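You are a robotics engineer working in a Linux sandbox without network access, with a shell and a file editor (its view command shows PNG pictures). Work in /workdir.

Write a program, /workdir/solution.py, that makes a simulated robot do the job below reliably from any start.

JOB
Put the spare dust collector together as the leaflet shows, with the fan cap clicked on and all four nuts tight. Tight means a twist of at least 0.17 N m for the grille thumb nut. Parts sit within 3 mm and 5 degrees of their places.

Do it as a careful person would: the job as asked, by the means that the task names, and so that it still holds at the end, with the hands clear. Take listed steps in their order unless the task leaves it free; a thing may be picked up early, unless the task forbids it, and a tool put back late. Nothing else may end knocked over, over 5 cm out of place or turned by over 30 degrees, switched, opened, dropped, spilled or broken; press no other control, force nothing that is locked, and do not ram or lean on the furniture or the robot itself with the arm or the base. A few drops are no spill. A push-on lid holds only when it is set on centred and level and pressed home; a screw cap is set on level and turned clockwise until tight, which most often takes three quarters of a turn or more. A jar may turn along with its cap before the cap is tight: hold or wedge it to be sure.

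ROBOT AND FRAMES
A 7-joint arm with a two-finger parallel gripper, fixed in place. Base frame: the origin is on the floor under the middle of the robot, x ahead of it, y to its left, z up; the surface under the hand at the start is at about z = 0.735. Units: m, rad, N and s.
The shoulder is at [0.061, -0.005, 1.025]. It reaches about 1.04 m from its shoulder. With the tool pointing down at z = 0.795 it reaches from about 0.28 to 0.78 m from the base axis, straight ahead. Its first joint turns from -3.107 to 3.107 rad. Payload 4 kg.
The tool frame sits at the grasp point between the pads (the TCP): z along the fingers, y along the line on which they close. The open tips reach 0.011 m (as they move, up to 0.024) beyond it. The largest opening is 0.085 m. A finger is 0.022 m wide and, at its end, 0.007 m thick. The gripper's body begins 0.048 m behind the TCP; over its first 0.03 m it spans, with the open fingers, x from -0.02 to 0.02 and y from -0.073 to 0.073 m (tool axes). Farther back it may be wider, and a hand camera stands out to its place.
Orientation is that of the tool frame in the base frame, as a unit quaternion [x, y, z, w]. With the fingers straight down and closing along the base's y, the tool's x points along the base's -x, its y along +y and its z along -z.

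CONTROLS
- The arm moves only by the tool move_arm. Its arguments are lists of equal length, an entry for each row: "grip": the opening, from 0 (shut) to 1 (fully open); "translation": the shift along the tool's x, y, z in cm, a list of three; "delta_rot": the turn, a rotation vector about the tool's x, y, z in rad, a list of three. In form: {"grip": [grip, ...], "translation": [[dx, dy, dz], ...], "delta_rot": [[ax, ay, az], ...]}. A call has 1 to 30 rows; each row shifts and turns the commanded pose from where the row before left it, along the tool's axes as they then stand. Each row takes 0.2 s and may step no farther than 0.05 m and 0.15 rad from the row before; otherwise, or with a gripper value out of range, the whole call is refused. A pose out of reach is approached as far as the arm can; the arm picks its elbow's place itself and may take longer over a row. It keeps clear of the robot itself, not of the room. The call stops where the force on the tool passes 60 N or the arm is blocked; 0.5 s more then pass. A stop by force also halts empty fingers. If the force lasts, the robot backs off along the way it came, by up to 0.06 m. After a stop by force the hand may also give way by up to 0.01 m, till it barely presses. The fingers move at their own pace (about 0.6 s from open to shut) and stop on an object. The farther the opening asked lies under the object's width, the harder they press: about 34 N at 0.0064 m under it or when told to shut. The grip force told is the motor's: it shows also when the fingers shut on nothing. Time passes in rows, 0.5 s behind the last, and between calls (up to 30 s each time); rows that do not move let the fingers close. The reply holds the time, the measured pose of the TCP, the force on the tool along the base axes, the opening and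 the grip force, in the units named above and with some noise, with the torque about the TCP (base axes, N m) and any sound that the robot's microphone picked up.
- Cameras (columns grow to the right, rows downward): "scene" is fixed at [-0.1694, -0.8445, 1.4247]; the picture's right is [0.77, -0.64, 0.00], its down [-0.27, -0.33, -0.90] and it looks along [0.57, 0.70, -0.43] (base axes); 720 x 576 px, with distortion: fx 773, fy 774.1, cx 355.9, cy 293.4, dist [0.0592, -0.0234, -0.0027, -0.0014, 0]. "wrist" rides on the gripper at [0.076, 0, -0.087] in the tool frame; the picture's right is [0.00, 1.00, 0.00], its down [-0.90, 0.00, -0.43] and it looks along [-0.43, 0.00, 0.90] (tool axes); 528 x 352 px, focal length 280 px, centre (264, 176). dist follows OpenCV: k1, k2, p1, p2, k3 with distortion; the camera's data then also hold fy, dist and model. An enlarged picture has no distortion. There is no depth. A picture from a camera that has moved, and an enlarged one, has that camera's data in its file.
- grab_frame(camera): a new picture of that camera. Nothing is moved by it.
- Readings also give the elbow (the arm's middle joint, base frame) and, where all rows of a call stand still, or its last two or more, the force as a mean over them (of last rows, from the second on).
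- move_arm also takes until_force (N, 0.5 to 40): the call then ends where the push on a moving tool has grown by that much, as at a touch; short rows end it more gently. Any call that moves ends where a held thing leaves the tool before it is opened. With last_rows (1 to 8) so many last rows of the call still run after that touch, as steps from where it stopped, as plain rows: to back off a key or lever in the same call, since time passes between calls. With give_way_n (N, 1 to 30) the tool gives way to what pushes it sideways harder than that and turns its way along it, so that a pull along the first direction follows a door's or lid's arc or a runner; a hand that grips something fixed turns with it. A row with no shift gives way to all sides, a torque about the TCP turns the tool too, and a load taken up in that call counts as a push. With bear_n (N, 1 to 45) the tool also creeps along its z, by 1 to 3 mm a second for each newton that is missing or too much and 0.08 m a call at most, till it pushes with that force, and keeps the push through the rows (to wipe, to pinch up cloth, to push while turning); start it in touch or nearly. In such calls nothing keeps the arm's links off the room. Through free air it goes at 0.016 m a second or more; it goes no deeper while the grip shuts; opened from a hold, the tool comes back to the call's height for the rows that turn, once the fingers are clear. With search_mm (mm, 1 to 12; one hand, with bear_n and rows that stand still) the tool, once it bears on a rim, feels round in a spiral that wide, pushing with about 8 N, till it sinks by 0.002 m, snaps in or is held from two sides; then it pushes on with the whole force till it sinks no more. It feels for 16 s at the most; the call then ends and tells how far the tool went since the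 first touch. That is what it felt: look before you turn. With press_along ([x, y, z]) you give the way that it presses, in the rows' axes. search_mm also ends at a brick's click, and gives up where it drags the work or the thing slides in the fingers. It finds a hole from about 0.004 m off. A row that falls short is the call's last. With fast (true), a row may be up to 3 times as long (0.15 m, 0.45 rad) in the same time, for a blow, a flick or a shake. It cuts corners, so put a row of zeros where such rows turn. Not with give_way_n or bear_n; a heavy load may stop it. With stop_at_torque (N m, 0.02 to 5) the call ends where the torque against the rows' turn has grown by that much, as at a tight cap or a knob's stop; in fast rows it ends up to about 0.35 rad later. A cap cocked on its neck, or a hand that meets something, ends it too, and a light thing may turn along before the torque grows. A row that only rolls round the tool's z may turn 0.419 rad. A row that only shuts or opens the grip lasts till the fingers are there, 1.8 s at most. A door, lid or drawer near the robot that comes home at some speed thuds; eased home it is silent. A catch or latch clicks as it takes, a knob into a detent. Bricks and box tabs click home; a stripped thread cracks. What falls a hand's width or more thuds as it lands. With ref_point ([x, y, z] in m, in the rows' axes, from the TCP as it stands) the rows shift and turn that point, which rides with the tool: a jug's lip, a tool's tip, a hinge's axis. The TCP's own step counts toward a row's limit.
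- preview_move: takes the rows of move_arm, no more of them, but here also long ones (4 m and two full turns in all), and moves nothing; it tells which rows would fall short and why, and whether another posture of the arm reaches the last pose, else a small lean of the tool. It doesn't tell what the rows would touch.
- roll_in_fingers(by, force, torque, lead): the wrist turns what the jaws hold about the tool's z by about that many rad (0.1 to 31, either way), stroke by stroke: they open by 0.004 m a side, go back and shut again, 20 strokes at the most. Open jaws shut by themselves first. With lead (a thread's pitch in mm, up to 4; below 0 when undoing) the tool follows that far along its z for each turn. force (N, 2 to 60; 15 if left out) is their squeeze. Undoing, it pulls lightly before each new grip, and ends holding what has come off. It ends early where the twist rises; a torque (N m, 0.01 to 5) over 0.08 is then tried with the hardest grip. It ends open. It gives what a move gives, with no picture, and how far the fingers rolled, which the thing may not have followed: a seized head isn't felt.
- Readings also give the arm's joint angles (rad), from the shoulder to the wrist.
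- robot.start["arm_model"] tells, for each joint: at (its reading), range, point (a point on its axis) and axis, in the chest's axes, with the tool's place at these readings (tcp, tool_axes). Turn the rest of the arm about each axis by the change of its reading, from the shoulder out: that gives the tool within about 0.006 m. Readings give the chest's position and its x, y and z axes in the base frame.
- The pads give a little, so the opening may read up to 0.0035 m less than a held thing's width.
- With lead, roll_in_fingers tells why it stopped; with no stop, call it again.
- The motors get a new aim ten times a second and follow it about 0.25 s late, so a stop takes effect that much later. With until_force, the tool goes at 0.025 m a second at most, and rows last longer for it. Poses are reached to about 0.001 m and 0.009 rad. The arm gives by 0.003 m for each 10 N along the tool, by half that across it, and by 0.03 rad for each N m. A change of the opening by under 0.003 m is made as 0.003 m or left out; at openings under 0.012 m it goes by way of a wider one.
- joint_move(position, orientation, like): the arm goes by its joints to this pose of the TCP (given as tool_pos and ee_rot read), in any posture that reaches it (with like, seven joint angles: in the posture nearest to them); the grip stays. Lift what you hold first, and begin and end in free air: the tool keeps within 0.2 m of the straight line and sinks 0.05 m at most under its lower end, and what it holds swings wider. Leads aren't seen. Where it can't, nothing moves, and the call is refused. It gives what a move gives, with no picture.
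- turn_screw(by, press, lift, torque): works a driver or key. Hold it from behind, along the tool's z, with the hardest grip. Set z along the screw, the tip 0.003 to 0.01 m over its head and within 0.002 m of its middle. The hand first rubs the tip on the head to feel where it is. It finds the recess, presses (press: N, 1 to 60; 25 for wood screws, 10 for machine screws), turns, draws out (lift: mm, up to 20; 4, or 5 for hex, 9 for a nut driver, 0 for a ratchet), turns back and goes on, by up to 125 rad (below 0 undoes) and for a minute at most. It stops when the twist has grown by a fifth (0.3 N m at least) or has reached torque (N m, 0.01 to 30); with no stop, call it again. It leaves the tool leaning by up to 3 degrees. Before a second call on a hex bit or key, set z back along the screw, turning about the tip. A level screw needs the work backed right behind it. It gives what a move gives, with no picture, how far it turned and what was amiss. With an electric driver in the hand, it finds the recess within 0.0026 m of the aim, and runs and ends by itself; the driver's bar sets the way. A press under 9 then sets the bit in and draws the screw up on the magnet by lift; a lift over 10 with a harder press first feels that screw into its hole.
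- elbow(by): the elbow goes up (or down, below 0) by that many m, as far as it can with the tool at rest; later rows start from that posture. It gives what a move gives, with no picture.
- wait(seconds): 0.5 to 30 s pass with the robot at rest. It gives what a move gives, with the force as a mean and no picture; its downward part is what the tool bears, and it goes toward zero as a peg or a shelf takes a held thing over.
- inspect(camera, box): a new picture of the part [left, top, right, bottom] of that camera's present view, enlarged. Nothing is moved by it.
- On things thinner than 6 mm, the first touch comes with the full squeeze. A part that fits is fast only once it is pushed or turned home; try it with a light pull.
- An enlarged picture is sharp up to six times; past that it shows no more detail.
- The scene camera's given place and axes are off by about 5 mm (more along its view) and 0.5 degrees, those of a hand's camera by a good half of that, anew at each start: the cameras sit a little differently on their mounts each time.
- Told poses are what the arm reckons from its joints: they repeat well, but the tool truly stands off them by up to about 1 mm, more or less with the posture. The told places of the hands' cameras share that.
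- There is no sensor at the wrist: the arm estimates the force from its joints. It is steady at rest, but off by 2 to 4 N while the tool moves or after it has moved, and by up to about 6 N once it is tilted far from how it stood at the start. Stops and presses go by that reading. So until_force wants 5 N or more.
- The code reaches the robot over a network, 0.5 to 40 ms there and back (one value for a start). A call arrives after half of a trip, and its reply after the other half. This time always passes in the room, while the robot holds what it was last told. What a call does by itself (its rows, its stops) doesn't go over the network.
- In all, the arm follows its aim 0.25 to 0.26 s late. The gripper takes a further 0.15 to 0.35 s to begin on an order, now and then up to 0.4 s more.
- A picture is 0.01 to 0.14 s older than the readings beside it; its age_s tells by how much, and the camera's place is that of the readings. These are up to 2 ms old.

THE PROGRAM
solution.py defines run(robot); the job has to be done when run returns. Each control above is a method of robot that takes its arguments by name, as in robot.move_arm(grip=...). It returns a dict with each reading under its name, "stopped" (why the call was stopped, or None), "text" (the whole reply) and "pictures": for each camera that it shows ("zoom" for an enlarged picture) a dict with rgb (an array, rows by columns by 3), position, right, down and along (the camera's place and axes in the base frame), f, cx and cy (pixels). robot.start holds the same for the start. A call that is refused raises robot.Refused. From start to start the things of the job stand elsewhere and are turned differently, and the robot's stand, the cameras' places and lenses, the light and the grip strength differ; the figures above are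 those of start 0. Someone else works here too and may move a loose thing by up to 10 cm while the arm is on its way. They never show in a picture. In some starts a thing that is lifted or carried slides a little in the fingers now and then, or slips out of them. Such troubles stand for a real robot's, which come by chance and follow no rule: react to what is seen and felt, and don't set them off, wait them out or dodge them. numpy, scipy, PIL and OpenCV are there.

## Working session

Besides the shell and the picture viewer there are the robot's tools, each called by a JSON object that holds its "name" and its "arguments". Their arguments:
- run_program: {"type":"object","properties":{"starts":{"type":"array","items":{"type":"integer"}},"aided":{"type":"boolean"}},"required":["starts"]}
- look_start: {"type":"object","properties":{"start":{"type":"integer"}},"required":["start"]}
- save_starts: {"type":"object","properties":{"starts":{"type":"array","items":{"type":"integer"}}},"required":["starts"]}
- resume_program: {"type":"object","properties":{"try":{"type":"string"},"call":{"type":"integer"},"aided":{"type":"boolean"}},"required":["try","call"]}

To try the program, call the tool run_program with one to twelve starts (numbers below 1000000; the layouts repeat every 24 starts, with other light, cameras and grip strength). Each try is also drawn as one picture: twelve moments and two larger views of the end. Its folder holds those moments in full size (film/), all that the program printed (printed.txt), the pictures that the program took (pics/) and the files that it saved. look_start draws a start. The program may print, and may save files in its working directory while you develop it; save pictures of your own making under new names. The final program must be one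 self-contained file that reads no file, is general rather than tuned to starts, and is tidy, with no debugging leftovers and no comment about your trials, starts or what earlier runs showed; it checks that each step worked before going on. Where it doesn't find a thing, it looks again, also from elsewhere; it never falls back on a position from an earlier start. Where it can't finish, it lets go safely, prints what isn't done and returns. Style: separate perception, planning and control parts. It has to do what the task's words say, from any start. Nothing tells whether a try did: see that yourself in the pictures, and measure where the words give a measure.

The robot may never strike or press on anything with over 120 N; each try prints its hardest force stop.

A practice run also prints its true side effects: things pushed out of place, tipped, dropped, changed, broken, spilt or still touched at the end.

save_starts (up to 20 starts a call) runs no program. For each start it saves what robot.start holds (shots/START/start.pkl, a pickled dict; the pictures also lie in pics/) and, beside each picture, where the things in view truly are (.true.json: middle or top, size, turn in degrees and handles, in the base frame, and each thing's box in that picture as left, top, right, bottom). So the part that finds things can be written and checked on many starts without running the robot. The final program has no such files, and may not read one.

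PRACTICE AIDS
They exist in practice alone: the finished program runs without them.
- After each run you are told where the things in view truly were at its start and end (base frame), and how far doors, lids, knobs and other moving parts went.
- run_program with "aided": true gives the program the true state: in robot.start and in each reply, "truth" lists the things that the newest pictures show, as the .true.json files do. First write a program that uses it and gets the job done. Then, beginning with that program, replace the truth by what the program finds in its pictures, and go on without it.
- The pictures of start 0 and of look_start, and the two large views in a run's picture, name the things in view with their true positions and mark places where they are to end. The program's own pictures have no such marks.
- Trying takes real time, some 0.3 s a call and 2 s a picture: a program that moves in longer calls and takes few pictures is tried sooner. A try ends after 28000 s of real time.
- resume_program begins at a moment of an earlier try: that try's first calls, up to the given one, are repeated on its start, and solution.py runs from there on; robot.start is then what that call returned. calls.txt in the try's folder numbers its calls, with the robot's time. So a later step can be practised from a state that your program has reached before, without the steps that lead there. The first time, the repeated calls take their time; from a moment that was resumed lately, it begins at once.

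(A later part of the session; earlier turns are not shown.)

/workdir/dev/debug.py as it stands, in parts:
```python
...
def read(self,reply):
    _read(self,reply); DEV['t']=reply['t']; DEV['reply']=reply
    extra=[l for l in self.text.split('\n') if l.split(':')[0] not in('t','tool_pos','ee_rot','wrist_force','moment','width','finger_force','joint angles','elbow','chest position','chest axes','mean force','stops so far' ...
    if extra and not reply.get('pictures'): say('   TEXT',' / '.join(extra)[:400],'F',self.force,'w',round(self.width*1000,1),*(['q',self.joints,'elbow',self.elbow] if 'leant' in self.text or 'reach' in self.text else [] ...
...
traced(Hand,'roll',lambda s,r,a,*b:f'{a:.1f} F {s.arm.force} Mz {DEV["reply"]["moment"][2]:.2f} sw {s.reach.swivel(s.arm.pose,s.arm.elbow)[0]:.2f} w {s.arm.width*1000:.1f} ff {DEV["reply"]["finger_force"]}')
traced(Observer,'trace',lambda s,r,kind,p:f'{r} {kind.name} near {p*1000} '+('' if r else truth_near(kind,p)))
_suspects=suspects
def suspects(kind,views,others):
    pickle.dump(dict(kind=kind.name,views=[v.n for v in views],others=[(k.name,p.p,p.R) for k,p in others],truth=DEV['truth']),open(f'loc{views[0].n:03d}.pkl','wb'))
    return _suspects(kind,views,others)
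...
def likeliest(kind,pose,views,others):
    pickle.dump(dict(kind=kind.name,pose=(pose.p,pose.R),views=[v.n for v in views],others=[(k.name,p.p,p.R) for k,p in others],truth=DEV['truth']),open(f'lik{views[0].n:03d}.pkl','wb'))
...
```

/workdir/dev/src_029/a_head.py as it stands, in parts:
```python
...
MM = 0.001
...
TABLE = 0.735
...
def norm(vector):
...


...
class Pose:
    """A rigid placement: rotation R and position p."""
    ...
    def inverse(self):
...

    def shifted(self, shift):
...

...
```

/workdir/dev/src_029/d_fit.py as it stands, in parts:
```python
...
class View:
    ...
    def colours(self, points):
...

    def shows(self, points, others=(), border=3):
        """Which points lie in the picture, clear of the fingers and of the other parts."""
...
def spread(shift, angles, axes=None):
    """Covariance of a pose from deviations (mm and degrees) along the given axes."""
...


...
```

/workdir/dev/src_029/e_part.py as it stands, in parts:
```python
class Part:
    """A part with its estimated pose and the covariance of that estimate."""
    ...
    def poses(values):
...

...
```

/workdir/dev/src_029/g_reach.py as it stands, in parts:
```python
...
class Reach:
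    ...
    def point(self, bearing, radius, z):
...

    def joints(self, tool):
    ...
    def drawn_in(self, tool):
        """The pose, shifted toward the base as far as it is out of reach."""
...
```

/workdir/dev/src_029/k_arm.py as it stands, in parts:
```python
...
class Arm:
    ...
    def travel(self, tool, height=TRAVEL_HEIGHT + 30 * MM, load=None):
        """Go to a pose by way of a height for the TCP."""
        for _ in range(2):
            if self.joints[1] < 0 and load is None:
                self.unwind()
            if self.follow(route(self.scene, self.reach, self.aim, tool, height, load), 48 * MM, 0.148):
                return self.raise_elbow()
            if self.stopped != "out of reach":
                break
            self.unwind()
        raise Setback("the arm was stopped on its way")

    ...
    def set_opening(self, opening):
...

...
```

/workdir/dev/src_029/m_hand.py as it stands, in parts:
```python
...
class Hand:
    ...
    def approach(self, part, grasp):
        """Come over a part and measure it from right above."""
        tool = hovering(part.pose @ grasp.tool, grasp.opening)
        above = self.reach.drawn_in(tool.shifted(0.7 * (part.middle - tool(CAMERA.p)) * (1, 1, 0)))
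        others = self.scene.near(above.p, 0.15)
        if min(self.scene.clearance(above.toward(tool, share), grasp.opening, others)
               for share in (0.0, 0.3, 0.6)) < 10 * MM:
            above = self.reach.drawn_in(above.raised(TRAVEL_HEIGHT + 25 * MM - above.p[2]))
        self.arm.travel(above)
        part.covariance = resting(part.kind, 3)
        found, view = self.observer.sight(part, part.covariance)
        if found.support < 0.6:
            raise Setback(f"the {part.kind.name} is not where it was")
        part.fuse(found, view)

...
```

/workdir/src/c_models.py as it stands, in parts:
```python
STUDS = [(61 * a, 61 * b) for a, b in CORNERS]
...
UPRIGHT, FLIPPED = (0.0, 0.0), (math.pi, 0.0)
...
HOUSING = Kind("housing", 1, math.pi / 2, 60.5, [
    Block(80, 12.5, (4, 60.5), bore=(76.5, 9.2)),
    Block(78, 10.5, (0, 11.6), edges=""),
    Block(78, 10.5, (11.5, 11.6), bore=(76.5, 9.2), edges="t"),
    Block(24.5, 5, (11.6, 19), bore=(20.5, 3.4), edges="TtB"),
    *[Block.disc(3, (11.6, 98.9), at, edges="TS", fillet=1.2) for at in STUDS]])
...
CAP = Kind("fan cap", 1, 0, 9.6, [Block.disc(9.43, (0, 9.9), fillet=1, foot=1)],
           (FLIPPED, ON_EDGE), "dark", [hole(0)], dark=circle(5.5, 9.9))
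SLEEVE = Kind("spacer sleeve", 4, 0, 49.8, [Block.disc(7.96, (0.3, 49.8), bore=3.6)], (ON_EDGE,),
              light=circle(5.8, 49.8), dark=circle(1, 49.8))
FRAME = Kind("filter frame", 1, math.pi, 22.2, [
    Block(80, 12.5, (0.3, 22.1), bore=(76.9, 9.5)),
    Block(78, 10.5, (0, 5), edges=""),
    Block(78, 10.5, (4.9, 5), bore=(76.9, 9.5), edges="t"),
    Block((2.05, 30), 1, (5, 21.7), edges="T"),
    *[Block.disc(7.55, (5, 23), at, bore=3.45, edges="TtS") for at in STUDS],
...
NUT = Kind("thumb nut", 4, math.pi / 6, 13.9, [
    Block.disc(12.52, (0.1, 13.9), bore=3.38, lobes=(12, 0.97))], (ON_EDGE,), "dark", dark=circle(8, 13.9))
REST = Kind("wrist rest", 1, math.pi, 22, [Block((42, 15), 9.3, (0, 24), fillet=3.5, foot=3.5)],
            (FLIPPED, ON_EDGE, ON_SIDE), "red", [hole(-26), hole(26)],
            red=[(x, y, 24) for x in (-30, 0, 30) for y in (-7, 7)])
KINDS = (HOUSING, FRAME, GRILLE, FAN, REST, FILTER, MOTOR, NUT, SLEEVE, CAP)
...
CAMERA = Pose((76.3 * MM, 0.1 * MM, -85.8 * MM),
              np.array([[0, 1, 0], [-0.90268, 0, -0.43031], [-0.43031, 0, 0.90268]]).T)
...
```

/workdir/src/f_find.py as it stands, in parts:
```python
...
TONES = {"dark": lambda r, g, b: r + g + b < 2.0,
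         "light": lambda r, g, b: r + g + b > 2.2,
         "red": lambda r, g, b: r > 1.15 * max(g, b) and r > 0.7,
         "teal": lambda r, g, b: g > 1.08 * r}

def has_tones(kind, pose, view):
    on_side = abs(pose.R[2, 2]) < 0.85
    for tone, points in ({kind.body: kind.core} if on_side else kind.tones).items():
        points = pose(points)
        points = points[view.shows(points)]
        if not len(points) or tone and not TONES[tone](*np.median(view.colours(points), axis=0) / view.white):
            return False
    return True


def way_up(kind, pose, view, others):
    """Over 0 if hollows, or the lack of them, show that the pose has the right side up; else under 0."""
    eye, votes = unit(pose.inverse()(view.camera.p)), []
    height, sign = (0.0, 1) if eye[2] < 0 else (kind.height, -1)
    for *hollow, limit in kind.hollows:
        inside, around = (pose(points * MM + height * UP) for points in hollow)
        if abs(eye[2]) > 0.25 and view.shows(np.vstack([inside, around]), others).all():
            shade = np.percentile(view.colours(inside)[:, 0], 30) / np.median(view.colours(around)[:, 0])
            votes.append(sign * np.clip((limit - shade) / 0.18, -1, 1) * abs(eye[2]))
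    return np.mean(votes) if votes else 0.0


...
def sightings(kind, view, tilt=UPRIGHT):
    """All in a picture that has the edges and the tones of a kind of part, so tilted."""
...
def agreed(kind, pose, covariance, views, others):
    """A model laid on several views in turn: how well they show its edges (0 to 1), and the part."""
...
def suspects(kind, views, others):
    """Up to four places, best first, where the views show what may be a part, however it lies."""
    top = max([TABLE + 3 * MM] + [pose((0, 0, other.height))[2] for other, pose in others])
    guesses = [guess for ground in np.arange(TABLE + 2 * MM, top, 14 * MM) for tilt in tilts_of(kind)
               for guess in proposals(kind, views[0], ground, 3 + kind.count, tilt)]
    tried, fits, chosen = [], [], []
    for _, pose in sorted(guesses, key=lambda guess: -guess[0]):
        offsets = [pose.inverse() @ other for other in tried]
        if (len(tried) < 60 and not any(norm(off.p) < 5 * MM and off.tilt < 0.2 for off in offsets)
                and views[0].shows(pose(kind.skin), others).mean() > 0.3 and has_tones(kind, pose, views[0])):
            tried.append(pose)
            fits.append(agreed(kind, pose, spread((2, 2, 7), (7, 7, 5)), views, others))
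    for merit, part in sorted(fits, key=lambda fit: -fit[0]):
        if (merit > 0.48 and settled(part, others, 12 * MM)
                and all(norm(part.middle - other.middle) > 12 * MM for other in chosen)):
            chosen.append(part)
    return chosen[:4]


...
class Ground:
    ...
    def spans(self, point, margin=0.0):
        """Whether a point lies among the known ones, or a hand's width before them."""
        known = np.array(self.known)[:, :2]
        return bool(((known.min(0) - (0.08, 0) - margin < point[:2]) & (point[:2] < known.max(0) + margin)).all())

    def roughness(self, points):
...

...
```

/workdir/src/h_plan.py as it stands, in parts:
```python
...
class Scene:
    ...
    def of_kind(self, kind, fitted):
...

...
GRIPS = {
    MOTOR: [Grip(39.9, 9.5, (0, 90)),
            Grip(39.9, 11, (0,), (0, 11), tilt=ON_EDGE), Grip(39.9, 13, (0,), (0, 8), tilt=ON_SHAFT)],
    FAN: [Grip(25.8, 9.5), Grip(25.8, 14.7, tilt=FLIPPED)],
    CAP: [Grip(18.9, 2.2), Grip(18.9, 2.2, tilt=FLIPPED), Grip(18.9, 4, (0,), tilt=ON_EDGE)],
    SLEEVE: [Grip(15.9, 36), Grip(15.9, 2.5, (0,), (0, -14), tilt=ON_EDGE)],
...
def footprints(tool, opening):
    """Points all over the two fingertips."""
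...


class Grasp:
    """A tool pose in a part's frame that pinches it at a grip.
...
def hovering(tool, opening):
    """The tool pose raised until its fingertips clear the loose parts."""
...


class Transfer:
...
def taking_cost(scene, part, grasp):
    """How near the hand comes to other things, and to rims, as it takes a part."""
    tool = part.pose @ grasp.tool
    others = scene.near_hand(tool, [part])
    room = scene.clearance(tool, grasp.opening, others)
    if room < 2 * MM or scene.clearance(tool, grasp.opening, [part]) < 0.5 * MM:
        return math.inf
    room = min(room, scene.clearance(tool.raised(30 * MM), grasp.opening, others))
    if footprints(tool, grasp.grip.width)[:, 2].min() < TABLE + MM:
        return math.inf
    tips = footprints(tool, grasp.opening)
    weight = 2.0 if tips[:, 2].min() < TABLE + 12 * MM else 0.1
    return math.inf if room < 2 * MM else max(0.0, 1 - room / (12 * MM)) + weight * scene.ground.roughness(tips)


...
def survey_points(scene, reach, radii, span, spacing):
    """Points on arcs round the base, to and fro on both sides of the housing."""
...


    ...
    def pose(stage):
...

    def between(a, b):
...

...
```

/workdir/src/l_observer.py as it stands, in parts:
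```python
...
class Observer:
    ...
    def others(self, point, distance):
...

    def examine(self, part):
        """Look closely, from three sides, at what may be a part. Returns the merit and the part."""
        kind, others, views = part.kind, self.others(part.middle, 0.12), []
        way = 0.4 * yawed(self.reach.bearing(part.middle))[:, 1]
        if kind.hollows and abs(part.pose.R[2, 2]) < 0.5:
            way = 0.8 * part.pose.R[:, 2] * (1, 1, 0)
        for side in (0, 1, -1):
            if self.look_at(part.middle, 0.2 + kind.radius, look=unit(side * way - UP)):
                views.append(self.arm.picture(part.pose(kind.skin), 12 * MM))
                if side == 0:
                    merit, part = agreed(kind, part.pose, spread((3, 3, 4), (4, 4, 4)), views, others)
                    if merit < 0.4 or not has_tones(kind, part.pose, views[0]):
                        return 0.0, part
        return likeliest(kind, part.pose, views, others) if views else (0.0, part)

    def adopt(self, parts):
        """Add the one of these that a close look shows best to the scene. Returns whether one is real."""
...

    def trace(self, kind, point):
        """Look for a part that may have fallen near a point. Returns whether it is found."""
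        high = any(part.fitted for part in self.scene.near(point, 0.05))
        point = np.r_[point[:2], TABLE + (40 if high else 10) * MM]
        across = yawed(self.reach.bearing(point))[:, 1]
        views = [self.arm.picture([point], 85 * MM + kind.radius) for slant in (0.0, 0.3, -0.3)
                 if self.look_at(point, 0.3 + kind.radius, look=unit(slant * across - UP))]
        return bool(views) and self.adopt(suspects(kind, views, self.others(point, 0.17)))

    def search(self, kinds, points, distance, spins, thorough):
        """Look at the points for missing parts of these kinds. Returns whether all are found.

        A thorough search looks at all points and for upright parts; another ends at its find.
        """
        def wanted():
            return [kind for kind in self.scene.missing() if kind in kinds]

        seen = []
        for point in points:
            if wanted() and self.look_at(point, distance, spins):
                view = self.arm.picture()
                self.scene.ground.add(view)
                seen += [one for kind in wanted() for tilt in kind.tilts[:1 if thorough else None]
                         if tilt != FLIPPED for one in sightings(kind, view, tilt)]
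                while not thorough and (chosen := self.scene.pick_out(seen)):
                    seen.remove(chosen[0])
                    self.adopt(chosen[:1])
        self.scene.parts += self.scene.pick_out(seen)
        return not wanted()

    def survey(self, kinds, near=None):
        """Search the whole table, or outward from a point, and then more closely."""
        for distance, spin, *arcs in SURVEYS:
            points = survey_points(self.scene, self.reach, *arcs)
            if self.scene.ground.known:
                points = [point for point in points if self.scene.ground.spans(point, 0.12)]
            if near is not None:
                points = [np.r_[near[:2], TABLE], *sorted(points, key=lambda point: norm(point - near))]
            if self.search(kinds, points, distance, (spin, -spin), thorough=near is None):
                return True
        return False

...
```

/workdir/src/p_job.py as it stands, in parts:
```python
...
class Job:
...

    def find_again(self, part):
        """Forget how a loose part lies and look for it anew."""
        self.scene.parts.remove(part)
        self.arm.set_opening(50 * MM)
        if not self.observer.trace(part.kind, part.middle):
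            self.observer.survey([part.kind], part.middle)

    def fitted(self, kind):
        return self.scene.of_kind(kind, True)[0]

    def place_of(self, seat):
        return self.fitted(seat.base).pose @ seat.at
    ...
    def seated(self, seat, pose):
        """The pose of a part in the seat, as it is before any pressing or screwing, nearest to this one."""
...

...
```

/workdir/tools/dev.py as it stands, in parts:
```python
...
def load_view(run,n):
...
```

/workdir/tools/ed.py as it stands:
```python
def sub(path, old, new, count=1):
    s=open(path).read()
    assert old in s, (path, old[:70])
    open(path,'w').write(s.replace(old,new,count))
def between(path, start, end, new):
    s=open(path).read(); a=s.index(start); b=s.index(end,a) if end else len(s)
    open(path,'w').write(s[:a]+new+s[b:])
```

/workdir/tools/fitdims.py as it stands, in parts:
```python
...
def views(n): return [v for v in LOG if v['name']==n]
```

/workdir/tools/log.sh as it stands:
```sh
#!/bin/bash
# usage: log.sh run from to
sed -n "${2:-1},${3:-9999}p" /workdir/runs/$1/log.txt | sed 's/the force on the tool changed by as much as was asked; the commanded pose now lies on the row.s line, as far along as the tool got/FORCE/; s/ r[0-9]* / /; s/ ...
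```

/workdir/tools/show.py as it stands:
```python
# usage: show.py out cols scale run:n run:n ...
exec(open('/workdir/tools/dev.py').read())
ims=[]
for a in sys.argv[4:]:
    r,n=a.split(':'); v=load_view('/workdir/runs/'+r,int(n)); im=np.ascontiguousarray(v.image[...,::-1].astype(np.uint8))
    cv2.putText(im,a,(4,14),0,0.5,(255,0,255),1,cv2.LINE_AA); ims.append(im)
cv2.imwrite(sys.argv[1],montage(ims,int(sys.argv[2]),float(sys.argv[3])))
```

```bash
cd /workdir && tools/log.sh 030_start212 1 400 330 | awk -F'[# ]' '$2>=228 && $2<=275' | grep -v "match v"; echo; tools/log.sh 030_start202 1 400 200 | awk -F'[# ]' '$2>=90 && $2<=122' ; python3 tools/show.py view/a.png 3 0.9 030_start202:92 030_start202:95 030_start202:109
```

```text
#228 t314 TEXT out of reach, approached as far as the arm can: row 1 F [0.9 0.1 -1.3] w 16.7 q [0.55 0.84 -0.84 1.68 -2.4 -0.96 3.04] elbow [0.33 0.16 1.31]
#228 t314 elbow {'by': 0.07280910128311198} swivel 0.77 -> 0.62 [0.48 0.92 -1.] [0.55 0.84 -0.84] moved 0.3 dt 1.1
#231 t318 take filter frame from tilt 0 pitch 0 skew 0 at [0. 0.] w 4.1 ff 22.5 in-hand offset [0. -0.13 -0.06] [-0.03 -0. -0.] q [0.53 0.98 -0.89 1.71 -2.22 -0.93 2.92]
#234 t322 TEXT out of reach, approached as far as the arm can: row 8 (row 8: joint 6, 7 at its end (1 is at the shoulder); short by 0.009 m and 0.017 rad) F [1. 0.5 -3.5] w 4.1 q [0.37 1.5 -2.05 1.42 -1.57 -2.05 3.06] elbow [0.46 0.14 1.06]
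#235 t323 TEXT out of reach, approached as far as the arm can: row 3 (row 3: joint 6, 7 at its end (1 is at the shoulder); short by 0.019 m and 0.0 rad) F [0.6 -1.1 -2.8] w 4.1 q [0.37 1.42 -2.04 1.37 -1.64 -2.05 3.06] elbow [0.45 0.14 1.09]
#237 t324 TEXT out of reach, approached as far as the arm can: row 1 F [0.6 -1.1 -2.9] w 4.1 q [0.37 1.42 -2.04 1.37 -1.64 -2.05 3.06] elbow [0.45 0.14 1.09]
#237 t324 elbow {'by': 0.2795711687791231} swivel 1.90 -> 1.90 [0.37 1.42 -2.04] [0.37 1.42 -2.04] moved 0.2 dt 0.8
#239 t325 TEXT out of reach, approached as far as the arm can: row 1 F [0.6 -1.1 -2.8] w 4.1 q [0.37 1.42 -2.04 1.37 -1.64 -2.05 3.06] elbow [0.45 0.14 1.09]
#239 t325 elbow {'by': 0.2797553703385294} swivel 1.90 -> 1.90 [0.37 1.42 -2.04] [0.37 1.42 -2.04] moved 0.0 dt 0.9
#241 t326 TEXT out of reach, approached as far as the arm can: row 1 F [0.6 -1.1 -2.8] w 4.1 q [0.37 1.42 -2.04 1.37 -1.64 -2.05 3.06] elbow [0.45 0.14 1.09]
#241 t326 elbow {'by': 0.2797553703385294} swivel 1.90 -> 1.90 [0.37 1.42 -2.04] [0.37 1.42 -2.04] moved 0.0 dt 0.9
#243 t326 TEXT out of reach, approached as far as the arm can: row 1 F [0.6 -1.2 -2.7] w 4.1 q [0.37 1.42 -2.04 1.37 -1.64 -2.05 3.06] elbow [0.45 0.14 1.09]
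#243 t326 elbow {'by': 0.2797553703385294} swivel 1.90 -> 1.90 [0.37 1.42 -2.04] [0.37 1.42 -2.04] moved 0.0 dt 0.8
#245 t327 TEXT out of reach, approached as far as the arm can: row 1 F [0.6 -1. -2.8] w 4.1 q [0.37 1.42 -2.04 1.37 -1.64 -2.05 3.06] elbow [0.45 0.14 1.09]
#245 t327 elbow {'by': 0.2797553703385294} swivel 1.90 -> 1.90 [0.37 1.42 -2.04] [0.37 1.42 -2.04] moved 0.0 dt 0.9
#247 t328 TEXT out of reach, approached as far as the arm can: row 1 F [0.6 -1. -2.9] w 4.1 q [0.37 1.42 -2.04 1.37 -1.64 -2.05 3.06] elbow [0.45 0.14 1.09]
#247 t328 elbow {'by': 0.2797553703385294} swivel 1.90 -> 1.90 [0.37 1.42 -2.04] [0.37 1.42 -2.04] moved 0.0 dt 0.8
#247 t328 unwind SETBACK the arm finds no way to its working posture
#247 t328 install SETBACK the arm finds no way to its working posture
#249 t333 TEXT out of reach, approached as far as the arm can: row 1 F [0. 1. -3.5] w 4.1 q [0.59 0.86 -0.77 1.7 -2.4 -0.9 3.05] elbow [0.33 0.17 1.3]
#249 t333 elbow {'by': 0.2639272732665786} swivel 1.56 -> 0.58 [0.38 1.45 -1.65] [0.59 0.86 -0.77] moved 0.6 dt 2.5
#252 t339 let_go lean 0
#252 t339 put_back 
#255 t344 TEXT out of reach, approached as far as the arm can: row 4 (row 4: joint 6, 7 at its end (1 is at the shoulder); short by 0.004 m and 0.017 rad) F [0.8 -0.4 -0.7] w 50.0 q [0.37 1.4 -2.15 1.52 -1.79 -2.05 3.06] elbow [0.45 0.14 1.1]
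#257 t360 unwind [0.96 0.46 -0.05 1.23 0.03 1.45 1.48]
#269 t376 examine 0.96 filter frame mid [298.87 414.78 11.63] y-180 t0 TRUE [299. 415. 11.] foot 0 yaw -180.0 tilt 0
#269 t376 trace True filter frame near [298.96 414.42 746.99] 
#275 t386 take filter frame from tilt 0 pitch 0 skew 0 at [0. 0.] w 4.1 ff 22.6 in-hand offset [-0. -0.6 0.53] [0.13 0. -0.] q [1.14 0.76 0.15 1.75 -0.17 0.65 0.68]

#90 t130 match v90 fan wheel: sup 0.75 share 0.90 d [-0.14 0.17 -0.51] [-0.21 0.3 -0.08] surprise 0.6 [587.9 104.7 31.0 y10.5 t0.4]
#90 t130 install DONE fan wheel [588.0 104.7 31.2 y-40.9 t0.2] TRUE [587. 104. 40.] foot 31 yaw -91.0 tilt 0
#92 t137 match v92 fan cap: sup 0.94 share 1.00 d [0.5 -0.27 0.95] [-0.15 -0.17 -0.] surprise 0.4 [516.3 330.8 1.2 y4.3 t0.4]
#95 t141 match v95 fan cap: sup 0.96 share 1.00 d [-0.1 0.26 -0.04] [-0.09 -0.07 -0.49] surprise 0.7 [516.2 331.1 0.9 y3.9 t0.3]
#98 t149 let_go lean 0
#98 t149 take SETBACK the fingers do not close on the fan cap
#98 t149 install SETBACK the fingers do not close on the fan cap
#98 t149 put_back 
#104 t157 elbow {'by': 0.02876900844317727} swivel 0.56 -> 0.22 [-0.14 0.89 -0.68] [0.05 0.81 -0.25] moved 0.7 dt 1.6
#113 t174 examine 0.96 fan cap mid [513.6 330.54 4.91] y-11 t0 TRUE [514. 331. 5.] foot 0 yaw 163.0 tilt 0
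#113 t174 trace True fan cap near [516.37 330.78 740.47] 
#115 t182 match v115 fan cap: sup 0.94 share 1.00 d [-0.42 0.46 1.] [0.02 -0.42 -0.05] surprise 0.5 [513.2 331.0 1.0 y-11.2 t0.4]
#118 t187 match v118 fan cap: sup 0.81 share 1.00 d [0.1 -0.4 0.24] [-0.12 0.12 0.08] surprise 1.9 [513.2 330.6 0.9 y-11.1 t0.1]
#119 t189 take fan cap from tilt 0 pitch 0 skew 0 at [0. 0.] w 18.7 ff 15.6 in-hand offset [0.21 0.06 -0.2] [0.01 -0.03 0.] q [0.84 0.91 0.37 1.45 -0.38 0.85 -0.28]
#121 t190 match v121 fan cap: sup 1.00 share 0.53 d [0.32 0.17 0.07] [0.03 1.43 -0.01] surprise 1.1 [513.7 330.8 21.1 y-11.2 t1.4]
```

View /workdir/view/a.png

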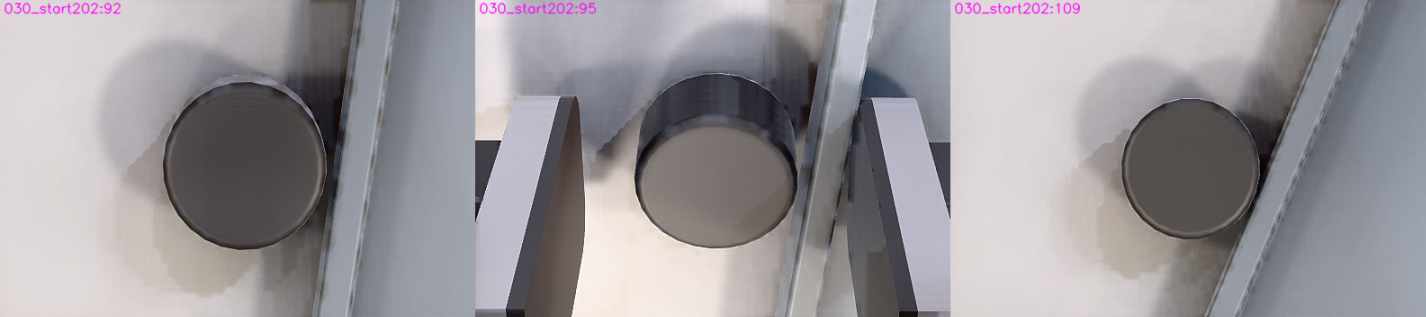

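```bash
cd /workdir && cat src/g_reach.py; sed -n '236,252p' runs/030_start212/calls.txt | cut -c1-260
```

```text
# =============================================================================
# Planning
# =============================================================================

TOOL_DOWN = np.diag([-1.0, 1.0, -1.0])
SPIN_LIMIT = 2.65


class Reach:
    """What the arm can reach with its elbow up, from the arm model.

    The tool's orientation is told by its lean (a level rotation vector) and its spin, which is
    0 with the camera on the far side and is bounded by the last joint.
    """

    def __init__(self, start):
        model, chest = start["arm_model"], Pose(start["chest position"], np.array(start["chest axes"]).T)
        points, axes = chest(model["point"]), unit(np.array(model["axis"]) @ chest.R.T)
        self.shoulder = np.r_[points[0, :2], points[1, 2]]
        self.upper = abs((points[3] - points[1]) @ axes[2])
        self.fore = abs((points[5] - points[3]) @ axes[4])
        self.hand = abs((chest(model["tcp"]) - points[5]) @ axes[6])
        self.longest = self.upper + self.fore - 22 * MM

    def wrist(self, tool):
        return tool.p - self.hand * tool.R[:, 2] - self.shoulder

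    def bearing(self, point):
        return math.atan2(point[1] - self.shoulder[1], point[0] - self.shoulder[0])

    def radius(self, point):
        return norm(np.asarray(point)[:2] - self.shoulder[:2])

    def point(self, bearing, radius, z):
        return np.r_[self.shoulder[:2] + radius * yawed(bearing)[:2, 0], z]

    def joints(self, tool):
        wrist = self.wrist(tool)
        span = min(norm(wrist), self.upper + self.fore)
        elbow = math.acos(np.clip(
            (span ** 2 - self.upper ** 2 - self.fore ** 2) / (2 * self.upper * self.fore), -1, 1))
        base = math.atan2(wrist[1], wrist[0])
        lift = (math.atan2(norm(wrist[:2]), wrist[2])
                - math.atan2(self.fore * math.sin(elbow), self.upper + self.fore * math.cos(elbow)))
        rest = (yawed(base) @ turn([0, lift + elbow, 0])).T @ tool.R @ yawed(math.pi)
        twist = math.atan2(rest[1, 2], rest[0, 2])
        bend = math.acos(np.clip(rest[2, 2], -1, 1))
        roll = math.atan2(rest[2, 1], -rest[2, 0])
        return np.array([base, lift, 0.0, elbow, -twist, bend, -roll])

    def allows(self, tool):
        if not 0.27 < norm(self.wrist(tool)) <= self.longest:
            return False
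        spin = self.lean_and_spin(tool)[1]
        if abs(spin) > SPIN_LIMIT:
            return False
        _, lift, _, _, twist, bend, roll = self.joints(tool)
        return (lift > 0.25 and 0.15 < bend < 1.95 and abs(twist) < 1.45
                and abs(roll) < SPIN_LIMIT and abs(roll - spin) < 2)

    def swivel(self, tool, elbow):
        """How far the elbow has swung out from its highest place: the angle and the height lost."""
        axis, arm = unit(self.wrist(tool)), elbow - self.shoulder
        out, top = arm - axis * (arm @ axis), unit(UP - axis * axis[2])
        return math.acos(np.clip(unit(out) @ top, -1, 1)), (norm(out) - out @ top) * top[2]

    def strain(self, tool):
        """A small cost for a spin near its limit."""
        return 0.02 * self.lean_and_spin(tool)[1] ** 2

    def lean_and_spin(self, tool):
        x, y, z = tool.R[:, 2]
        lean = np.array([y, -x, 0.0]) * math.atan2(math.hypot(x, y), -z) / max(math.hypot(x, y), 1e-9)
        upright = Pose(R=turn(-lean) @ tool.R @ TOOL_DOWN)
        return lean, wrap(upright.yaw - self.bearing(tool.p) + math.pi)

    def orientation(self, point, lean, spin):
        return turn(lean) @ yawed(self.bearing(point) + spin - math.pi) @ TOOL_DOWN

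    def upright(self, point, spin):
        return Pose(point, self.orientation(point, np.zeros(3), spin))

    def outward_lean(self, point, angle):
        return yawed(self.bearing(point)) @ np.array([0.0, -angle, 0.0])

    def drawn_in(self, tool):
        """The pose, shifted toward the base as far as it is out of reach."""
        wrist = self.wrist(tool)
        room = math.sqrt(max((self.longest + 5 * MM) ** 2 - wrist[2] ** 2, 0.01))
        return tool.shifted(np.r_[unit(wrist[:2]) * min(0.0, room - norm(wrist[:2])), 0.0])
236 323.8 s elbow
237 324.7 s elbow
238 325.6 s elbow
239 326.4 s elbow
240 327.3 s elbow
241 328.1 s elbow
242 330.4 s move_arm
243 332.9 s elbow
244 336.7 s move_arm
245 338.1 s move_arm
246 339.4 s move_arm
247 340.8 s move_arm
248 341.9 s move_arm
249 343.5 s move_arm
250 344.8 s move_arm
251 360.0 s joint_move
252 361.3 s move_arm
```

```bash
cd /workdir && export OMP_NUM_THREADS=1 OPENBLAS_NUM_THREADS=1 && python3 - <<'E'
import re,glob
for f in sorted(glob.glob('runs/0[23][03]_*/log.txt')+glob.glob('runs/029_*/log.txt')):
    for l in open(f):
        m=re.search(r' q \[([^\]]*)\]',l)
        if m and ('take' in l or 'run_down' in l):
            q=[float(x) for x in m.group(1).split()]
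            if q[5]<0.3 or q[1]<0.2: print(f[5:17],l[:60],q)
E
tools/log.sh 030_start212 1 400 230 | awk -F'[# ]' '$2>=205 && $2<=228' | grep -v "match v"; for r in 203 204 206 210; do echo == $r; grep -A6 "left the tool" runs/030_start$r/log.txt | grep -v "match v\|elbow\|put_back\|SETBACK" | sed 's/; the commanded pose is now the measured one//' | cut -c1-150; done
```

```text
029_start106 #318 t473 r444 take thumb nut from tilt 90 pitch 15 skew 0 a [-0.91, 0.77, -0.62, 2.12, 0.49, 0.29, 1.32]
030_start207 #611 t1057 r1807 take wrist rest from tilt 0 pitch 0 skew 0  [0.66, 0.94, -0.53, 1.48, -2.58, -0.88, 1.76]
030_start210 #626 t1108 r1931 take wrist rest from tilt 4 pitch 0 skew 0  [0.61, 0.88, -0.49, 1.63, -2.62, -0.84, 1.28]
030_start210 #648 t1134 r1951 take wrist rest from tilt 1 pitch 0 skew 0  [0.55, 0.87, -0.57, 1.7, -2.52, -0.79, 1.2]
030_start212 #231 t318 r375 take filter frame from tilt 0 pitch 0 skew 0  [0.53, 0.98, -0.89, 1.71, -2.22, -0.93, 2.92]
030_start220 #398 t633 r880 take thumb nut from tilt 0 pitch 2 skew 0 at  [-0.27, 0.56, 0.07, 2.38, -0.23, 0.17, 0.22]
#205 t277 lower left -1.8 F [0.5 -0.6 -0.8] lateral [0.29 -0.22]
#207 t280 let_go lean 4
#208 t280 install DONE spacer sleeve [523.1 340.3 11.5 y-151.2 t0.0] TRUE [523. 341. 36.] foot 11 yaw -50.0 tilt 0
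#210 t286 elbow {'by': 0.02} swivel 0.59 -> 0.45 [0.62 1.42 -0.53] [0.64 1.41 -0.38] moved 0.8 dt 1.2
#215 t292 take filter frame from tilt 2 pitch 50 skew -4 at [-35. 78.4] w 3.1 ff 21.5 in-hand offset [-0.12 0. -0.82] [-0. 0.16 -0.] q [0.62 1.46 -0.43 0.52 -0.41 0.64 1.26]
#221 t302 lower left -0.0 F [2.6 1.3 -1.1] lateral [0.08 0.61]
#223 t305 let_go lean 50
#223 t305 fetch True
#225 t311 TEXT out of reach, approached as far as the arm can: row 1 F [1.1 -0.4 -2.2] w 16.7 q [0.45 0.77 -0.84 1.84 -2.4 -0.89 3.05] elbow [0.32 0.12 1.33]
#225 t311 elbow {'by': 0.08963648279523684} swivel 0.83 -> 0.58 [0.33 0.92 -1.11] [0.45 0.77 -0.84] moved 1.4 dt 1.3
#228 t314 TEXT out of reach, approached as far as the arm can: row 1 F [0.9 0.1 -1.3] w 16.7 q [0.55 0.84 -0.84 1.68 -2.4 -0.96 3.04] elbow [0.33 0.16 1.31]
#228 t314 elbow {'by': 0.07280910128311198} swivel 0.77 -> 0.62 [0.48 0.92 -1.] [0.55 0.84 -0.84] moved 0.3 dt 1.1
== 203
#216 t294 r360    TEXT stopped in row 3: the held thing left the tool F [-0.3  1.2  0.4] w 0.0
#231 t312 r378 examine 0.99 filter frame mid [323.69 300.05  11.18] y60 t0 TRUE [325. 300.  11.] foot 0 yaw -120.0 tilt 0
#231 t312 r378 trace True filter frame near [324.64 300.53 767.33] 
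== 204
#119 t173 r225    TEXT stopped in row 3: the held thing left the tool F [-1.9  0.3  0.4] w 23.9
#123 t179 r229 seek_assembly 
#136 t194 r248 examine 0.65 fan wheel mid [620.55 221.34  57.48] y4 t28 TRUE [621. 222.  58.] foot 19 yaw 53.0 tilt 28
#136 t194 r248 trace True fan wheel near [621.04 218.24 814.52] 
--
#217 t305 r358    TEXT stopped in row 3: the held thing left the tool F [-2.  -0.4 -0.5] w 8.8
#232 t327 r383 examine 1.01 spacer sleeve mid [583.58  10.15  28.23] y0 t0 TRUE [583.  11.  29.] foot 4 yaw -48.0 tilt 0
#232 t327 r383 trace True spacer sleeve near [586.82  11.98 783.41] 
--
#410 t600 r657    TEXT stopped in row 19: the held thing left the tool F [-0.6  0.9  2.8] w 37.7
#425 t617 r672 examine 1.00 filter mid [350.61 380.27   8.14] y85 t0 TRUE [350. 380.   8.] foot 0 yaw -95.0 tilt 0
#425 t617 r672 trace True filter near [357.51 375.93 807.63] 
--
#804 t1407 r2312    TEXT stopped in row 3: the held thing left the tool F [ 0.8  0.6 -0.1] w 26.0
#819 t1434 r2339 examine 1.04 wrist rest mid [764.87 432.27  17.19] y85 t1 TRUE [764. 432.  16.] foot 4 yaw -95.0 tilt 0
#819 t1434 r2339 trace True wrist rest near [764.22 431.54 773.49] 
== 206
#77 t110 r153    TEXT stopped in row 3: the held thing left the tool F [ 1.5  0.5 -0.5] w 23.2
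#92 t130 r176 examine 0.78 fan wheel mid [678.18 332.96  13.05] y-90 t0 TRUE [678. 332.  12.] foot 4 yaw -89.0 tilt 0
#92 t130 r176 trace True fan wheel near [680.26 330.12 768.79] 
== 210
#71 t112 r162    TEXT heard: thud / stopped in row 18: the held thing left the tool F [ 1.4 -1.1  1. ] w 37.7
#85 t138 r192 examine 0.94 motor mid [665.87  99.26  34.1 ] y-15 t2 TRUE [667.  99.  34.] foot 11 yaw 75.0 tilt 4
#85 t138 r192 trace True motor near [664.34  99.89 868.87] 
--
#627 t1109 r1932    TEXT stopped in row 3: the held thing left the tool F [ 1.2 -0.5 -1. ] w 28.0
#642 t1125 r1945 examine 0.99 wrist rest mid [357.65 373.61  12.78] y150 t1 TRUE [358. 374.  12.] foot 0 yaw 150.0 tilt 0
#642 t1125 r1945 trace True wrist rest near [358.67 375.11 768.11] 
```

```bash
cd /workdir && export OMP_NUM_THREADS=1 OPENBLAS_NUM_THREADS=1 && grep -n "def shows" -A12 src/d_fit.py && python3 - <<'E'
exec(open('tools/ed.py').read())
p='src/f_find.py'
between(p,'def has_tones','def way_up','''def has_tones(kind, pose, view, others=()):
    """Whether a part is in view and has its tones wherever the others leave it free."""
    on_side = abs(pose.R[2, 2]) < 0.85
    for tone, points in ({kind.body: kind.core} if on_side else kind.tones).items():
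        points = pose(points)
        free = points[view.shows(points, others)]
        if not view.shows(points).any():
            return False
        if tone and len(free) and not TONES[tone](*np.median(view.colours(free), axis=0) / view.white):
            return False
    return True


''')
sub(p,'''        if (len(tried) < 60 and not any(norm(off.p) < 5 * MM and off.tilt < 0.2 for off in offsets)
                and views[0].shows(pose(kind.skin), others).mean() > 0.3 and has_tones(kind, pose, views[0])):
''','''        if (len(tried) < 60 and not any(norm(off.p) < 5 * MM and off.tilt < 0.2 for off in offsets)
                and views[0].shows(pose(kind.skin), others).mean() > 0.3
                and has_tones(kind, pose, views[0], others)):
''')
sub(p,'''        """Whether a point lies among the known ones, or a hand's width before them."""
        known = np.array(self.known)[:, :2]
        return bool(((known.min(0) - (0.08, 0) - margin < point[:2]) & (point[:2] < known.max(0) + margin)).all())
''','''        """Whether a point lies among the known ones, if there are any, or a hand's width before them."""
        if not self.known:
            return True
        low, high = np.min(self.known, 0) - (0.08, 0, 0), np.max(self.known, 0)
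        return bool(((low - margin < point) & (point < high + margin))[:2].all())
''')
p='src/l_observer.py'
sub(p,'has_tones(kind, part.pose, views[0]):','has_tones(kind, part.pose, views[0], others):')
sub(p,'''    def trace(self, kind, point):
        """Look for a part that may have fallen near a point. Returns whether it is found."""
''','''    def trace(self, kind, point, guesses):
        """Look for a part near a point, first at the guessed poses. Returns whether it is found."""
''')
sub(p,'''        return bool(views) and self.adopt(suspects(kind, views, self.others(point, 0.17)))
''','''        parts = [Part(kind, pose, spread(3, 4)) for pose in guesses]
        return self.adopt(parts + (suspects(kind, views, self.others(point, 0.17)) if views else []))
''')
sub(p,'''                         if tilt != FLIPPED for one in sightings(kind, view, tilt)]
''','''                         if tilt != FLIPPED for one in sightings(kind, view, tilt)
                         if self.scene.ground.spans(one.middle, 0.15)]
''')
sub(p,'''            points = survey_points(self.scene, self.reach, *arcs)
            if self.scene.ground.known:
                points = [point for point in points if self.scene.ground.spans(point, 0.12)]
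''','''            points = [point for point in survey_points(self.scene, self.reach, *arcs)
                      if self.scene.ground.spans(point, 0.12)]
''')
p='src/p_job.py'
between(p,'    def find_again','    def fitted','''    def find_again(self, part):
        """Forget how a loose part lies and look for it anew; it may have dropped into a seat."""
        self.scene.parts.remove(part)
        self.arm.set_opening(50 * MM)
        guesses = [self.seated(seat, part.pose) for seat in self.seats
                   if seat.kind is part.kind and not seat.part and self.scene.of_kind(seat.base, True)]
        guesses = [pose for pose in guesses if norm((pose.p - part.middle)[:2]) < 30 * MM]
        if not self.observer.trace(part.kind, part.middle, guesses):
            self.observer.survey([part.kind], part.middle)

''')
p='src/k_arm.py'
sub(p,'if self.joints[1] < 0 and load is None:','if min(self.joints[1], self.joints[5]) < 0 and load is None:')
p='src/h_plan.py'
sub(p,'''    return math.inf if room < 2 * MM else max(0.0, 1 - room / (12 * MM)) + weight * scene.ground.roughness(tips)
''','''    rough = scene.ground.roughness(np.vstack([tips, footprints(tool, grasp.grip.width + 5 * MM)]))
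    return math.inf if room < 2 * MM else max(0.0, 1 - room / (12 * MM)) + weight * rough
''')
p='src/m_hand.py'
sub(p,'''        above = self.reach.drawn_in(tool.shifted(0.7 * (part.middle - tool(CAMERA.p)) * (1, 1, 0)))
''','''        shift = (part.middle - tool(CAMERA.p)) * (1, 1, 0)
        above = self.reach.drawn_in(tool.shifted((0.7 if abs(grasp.pitch) < 0.6 else 0.3) * shift))
''')
sub('dev/debug.py',"lambda s,r,kind,p:f'{r} {kind.name} near","lambda s,r,kind,p,g:f'{r} {len(g)} {kind.name} near")
E
cat > /tmp/t_view.py <<'E'
exec(open('/workdir/tools/dev.py').read())
for kind in (CAP,NUT,SLEEVE,FRAME,REST):
  for pitch in (-60,-45,-33,-20,0,20,33,37,45,60):
    g=Grasp(kind,GRIPS[kind][0],0.0,math.radians(pitch)); tool=hovering(Pose((0,0,TABLE))@g.tool,g.opening); mid=kind.middle+(0,0,TABLE)
    shift=(mid-tool(CAMERA.p))*(1,1,0); out=[]
    for s in (0.7,0.3,0):
        l=(tool.shifted(s*shift)@CAMERA).inverse()(mid); out.append(176+280*l[1]/l[2])
    print(kind.name[-4:],pitch,np.round(out),end=' | ')
  print()
E
python3 /tmp/t_view.py
```

```text
81:    def shows(self, points, others=(), border=3):
82-        """Which points lie in the picture, clear of the fingers and of the other parts."""
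83-        pixels = self.project(points)
84-        seen = ((pixels > border) & (pixels < self.size - 1 - border)).all(1)
85-        local = self.tool.inverse()
86-        for block in self.fingers:
87-            seen &= ~block.hides(local(points), local(self.camera.p), 1.0 * MM)
88-        for kind, pose in others:
89-            local = pose.inverse()
90-            lifted = points + 1.5 * MM * unit(self.camera.p - points)
91-            seen &= ~kind.hides(local(lifted), local(self.camera.p), 0.4 * MM)
92-        return seen
93-
 cap -60 [-183.   24.   75.] |  cap -45 [-138.   34.   92.] |  cap -33 [-72.  56. 111.] |  cap -20 [ -5.  86. 133.] |  cap 0 [ 86. 137. 170.] |  cap 20 [166. 188. 204.] |  cap 33 [217. 223. 228.] |  cap 37 [234. 235. 235.] |  cap 45 [268. 258. 251.] |  cap 60 [337. 299. 274.] | 
 nut -60 [-170.   30.   79.] |  nut -45 [-132.   39.   95.] |  nut -33 [-70.  60. 114.] |  nut -20 [ -3.  88. 136.] |  nut 0 [ 87. 138. 172.] |  nut 20 [166. 189. 205.] |  nut 33 [218. 224. 228.] |  nut 37 [234. 235. 236.] |  nut 45 [268. 258. 251.] |  nut 60 [337. 299. 274.] | 
eeve -60 [-62.  82. 116.] | eeve -45 [-84.  75. 125.] | eeve -33 [-46.  85. 138.] | eeve -20 [  9. 106. 154.] | eeve 0 [ 92. 147. 184.] | eeve 20 [168. 192. 210.] | eeve 33 [218. 225. 230.] | eeve 37 [234. 235. 236.] | eeve 45 [267. 256. 248.] | eeve 60 [333. 292. 265.] | 
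rame -60 [-147.   42.   87.] | rame -45 [-123.   46.  101.] | rame -33 [-65.  64. 118.] | rame -20 [ -1.  91. 139.] | rame 0 [ 88. 140. 174.] | rame 20 [166. 189. 206.] | rame 33 [218. 224. 228.] | rame 37 [234. 235. 235.] | rame 45 [267. 257. 250.] | rame 60 [336. 297. 272.] | 
rest -60 [-138.   46.   90.] | rest -45 [-119.   49.  104.] | rest -33 [-63.  67. 121.] | rest -20 [  0.  94. 142.] | rest 0 [ 88. 141. 176.] | rest 20 [167. 190. 207.] | rest 33 [218. 224. 229.] | rest 37 [234. 235. 236.] | rest 45 [268. 258. 250.] | rest 60 [336. 297. 272.] | 
```

```bash
cd /workdir && export OMP_NUM_THREADS=1 OPENBLAS_NUM_THREADS=1 && python3 - <<'E'
exec(open('tools/ed.py').read())
p='src/m_hand.py'
sub(p,'''        shift = (part.middle - tool(CAMERA.p)) * (1, 1, 0)
        above = self.reach.drawn_in(tool.shifted((0.7 if abs(grasp.pitch) < 0.6 else 0.3) * shift))
''','''        ahead = np.interp(grasp.pitch, (-0.6, 0.0, 0.6, 1.0), (0.0, 0.7, 0.7, 0.0))
        above = self.reach.drawn_in(tool.shifted(ahead * (part.middle - tool(CAMERA.p)) * (1, 1, 0)))
''')
sub(p,'"""Come over a part and measure it from right above."""','"""Come over a part and measure it from as nearly above as keeps it in view."""')
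E
cat > /tmp/t_seat.py <<'E'
exec(open('/workdir/tools/dev.py').read())
R='/workdir/runs/030_start201'; names={k.name:k for k in KINDS}
d=pickle.load(open(R+'/loc168.pkl','rb')); others=[(names[k],Pose(p,r)) for k,p,r in d['others']]
views=[load_view(R,n) for n in (174,176,170,172)]
H=[p for k,p in others if k is HOUSING][0]
for x,y in STUDS:
    pose=H@Pose((x*MM,y*MM,11.5*MM)); vs=views if norm(pose.p[:2]-(0.581,0.035))<0.02 else [load_view(R,n) for n in (172,170,168)]
    m,part=agreed(SLEEVE,pose,spread((3,3,4),(4,4,4)),vs[:1],others)
    print(pose.p,m,has_tones(SLEEVE,part.pose,vs[0],others),likeliest(SLEEVE,part.pose,vs[:3],others)[0],part.pose.p)
print([(p.middle,p.pose.tilt) for p in suspects(SLEEVE,[load_view(R,n) for n in (168,170,172)],others)])
E
python3 /tmp/t_seat.py;  tools/log.sh 030_start200 1 400 170 | awk -F'[# ]' '$2>=48 && $2<=112' | grep -v "match v\|elbow"; tools/log.sh 030_start210 1 400 170 | awk -F'[# ]' '$2>=85 && $2<=110' | grep -v "elbow"
```

```text
[0.58 0.03 0.75] 0.936902485659656 True 0.9099780969059714 [0.58 0.03 0.75]
[ 0.65 -0.07  0.75] 0.584717607973422 False 0.31619675045423057 [ 0.64 -0.07  0.75]
[ 0.75 -0.    0.75] 0.0 False 0.0 [ 0.75 -0.    0.75]
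[0.68 0.1  0.75] 0.0 False 0.0 [0.68 0.1  0.75]
[(array([0.58, 0.03, 0.77]), 0.003924794032922761)]
#52 t80 find_parts sing[549.1 -67.4 -0.1 y12.6 t0.1] rame[694.1 347.4 4.4 y90.0 t0.2] ille[763.7 -478.9 11.6 y95.2 t4.3] heel[679.3 179.4 3.5 y12.1 t0.3] rest[762.0 180.3
#59 t90 take thumb nut from tilt 0 pitch 55 skew 0 at [0. 0.] w 24.8 ff 17.7 in-hand offset [-0.5 -0.13 -0.53] [0.05 -0.18 0.] q [-1.68 1.14 -0.38 1.56 -0.78 0.9 2.42]
#65 t99 lower left -1.4 F [3.1 2.9 -4.6] lateral [0.55 0.27]
#68 t102 let_go lean 35
#68 t102 UPSET thumb nut 90 [385.2 -380.6 14.7 y30.0 t90.0]
#81 t118 examine 0.85 thumb nut mid [389.88 -375.53 13.29] y-56 t91 TRUE [547. -381. 11.] foot 4 yaw -100.0 tilt 0
#81 t118 trace True thumb nut near [390.67 -375.42 748.18] 
#86 t131 take thumb nut from tilt 90 pitch -28 skew 0 at [0. 0.] w 24.8 ff 16.8 in-hand offset [0. -0.23 -0.82] [-0.1 -0. 0.] q [-0.97 1.02 0.27 1.31 -0.65 1.3 -0.91]
#94 t146 lower left -0.5 F [-1.1 0.5 1.3] lateral [0.26 -0.48]
#97 t150 let_go lean 34
#110 t165 examine 0.95 thumb nut mid [390.14 -375.44 7.36] y16 t0 TRUE [547. -381. 11.] foot 4 yaw -100.0 tilt 0
#110 t165 trace True thumb nut near [390.33 -376.15 748.34] 
#110 t165 fetch True
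#110 t165 FLIPPED NUT TRUE [547. -381. 11.] foot 4 yaw -100.0 tilt 0
#110 t165 bring_housing_near [549.1 -67.4 -0.1 y12.6 t0.1]
#85 t138 examine 0.94 motor mid [665.87 99.26 34.1] y-15 t2 TRUE [667. 99. 34.] foot 11 yaw 75.0 tilt 4
#85 t138 trace True motor near [664.34 99.89 868.87] 
#86 t138 match v86 motor: sup 0.97 share 0.89 d [1.66 -1.25 1.29] [2.41 2.61 0.04] surprise 4.8 [665.1 100.0 12.8 y-15.3 t3.6]
#88 t140 match v88 housing: sup 0.89 share 0.70 d [0.92 -0.27 -0.31] [-0.04 0.02 -0.08] surprise 0.6 [665.3 100.1 -0.3 y164.6 t0.0]
#89 t140 match v89 motor: sup 0.91 share 1.00 d [0.89 -0.68 1.34] [1.08 0.81 0.24] surprise 2.2 [665.9 99.8 12.6 y-15.2 t1.3]
#89 t140 install DONE motor [666.0 99.6 11.7 y164.7 t0.4] TRUE [667. 99. 34.] foot 11 yaw 75.0 tilt 4
#91 t143 match v91 fan wheel: sup 0.76 share 1.00 d [-0.87 -1.39 3.08] [-0.16 0.44 -0.16] surprise 1.3 [681.5 371.3 5.1 y0.4 t0.1]
#94 t147 match v94 fan wheel: sup 0.70 share 0.79 d [-0.11 0.08 -0.87] [0.48 0.53 -0.12] surprise 2.0 [681.3 371.4 4.2 y0.3 t0.7]
#95 t149 take fan wheel from tilt 0 pitch 4 skew 0 at [0. 0.] w 26.0 ff 18.9 in-hand offset [0.39 0.1 -0.34] [-0.06 0.22 -0.] q [0.59 1.24 0.17 0.59 -0.15 1.25 -0.22]
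#97 t151 match v97 fan wheel: sup 0.68 share 0.68 d [-0.91 -0.14 -2.79] [-0.31 0.14 0.06] surprise 5.3 [681.0 370.9 22.1 y0.6 t0.6]
#99 t154 match v99 fan wheel: sup 0.64 share 0.68 d [-0.16 -0.03 -0.18] [-0.54 -0.81 0.17] surprise 1.8 [665.9 99.0 111.5 y10.4 t0.6]
#100 t154 match v100 motor: sup 0.95 share 0.24 d [-0.26 -0.31 1.17] [1.95 1.69 0.29] surprise 4.2 [665.1 100.0 12.9 y165.0 t3.0]
#103 t157 match v103 motor: sup 1.00 share 0.16 d [0.28 -0.05 -0.36] [1.07 1.33 0.35] surprise 2.7 [665.3 99.6 11.7 y165.2 t2.2]
#105 t160 lower left -1.4 F [1.3 -0.6 0.6] lateral [-0.77 0.74]
#107 t163 let_go lean 4
#108 t163 match v108 fan wheel: sup 0.74 share 0.91 d [0.42 0.82 -0.22] [-0.13 1.17 -0.13] surprise 1.9 [666.2 99.9 31.6 y10.7 t1.6]
#108 t163 install DONE fan wheel [666.2 99.8 31.7 y165.1 t1.0] TRUE [667. 101. 40.] foot 30 yaw 114.0 tilt 2
#110 t168 match v110 fan cap: sup 0.92 share 1.00 d [0.29 -0.59 -1.73] [0.34 -0.28 -0.21] surprise 0.7 [597.2 449.2 4.5 y-2.2 t0.3]
```

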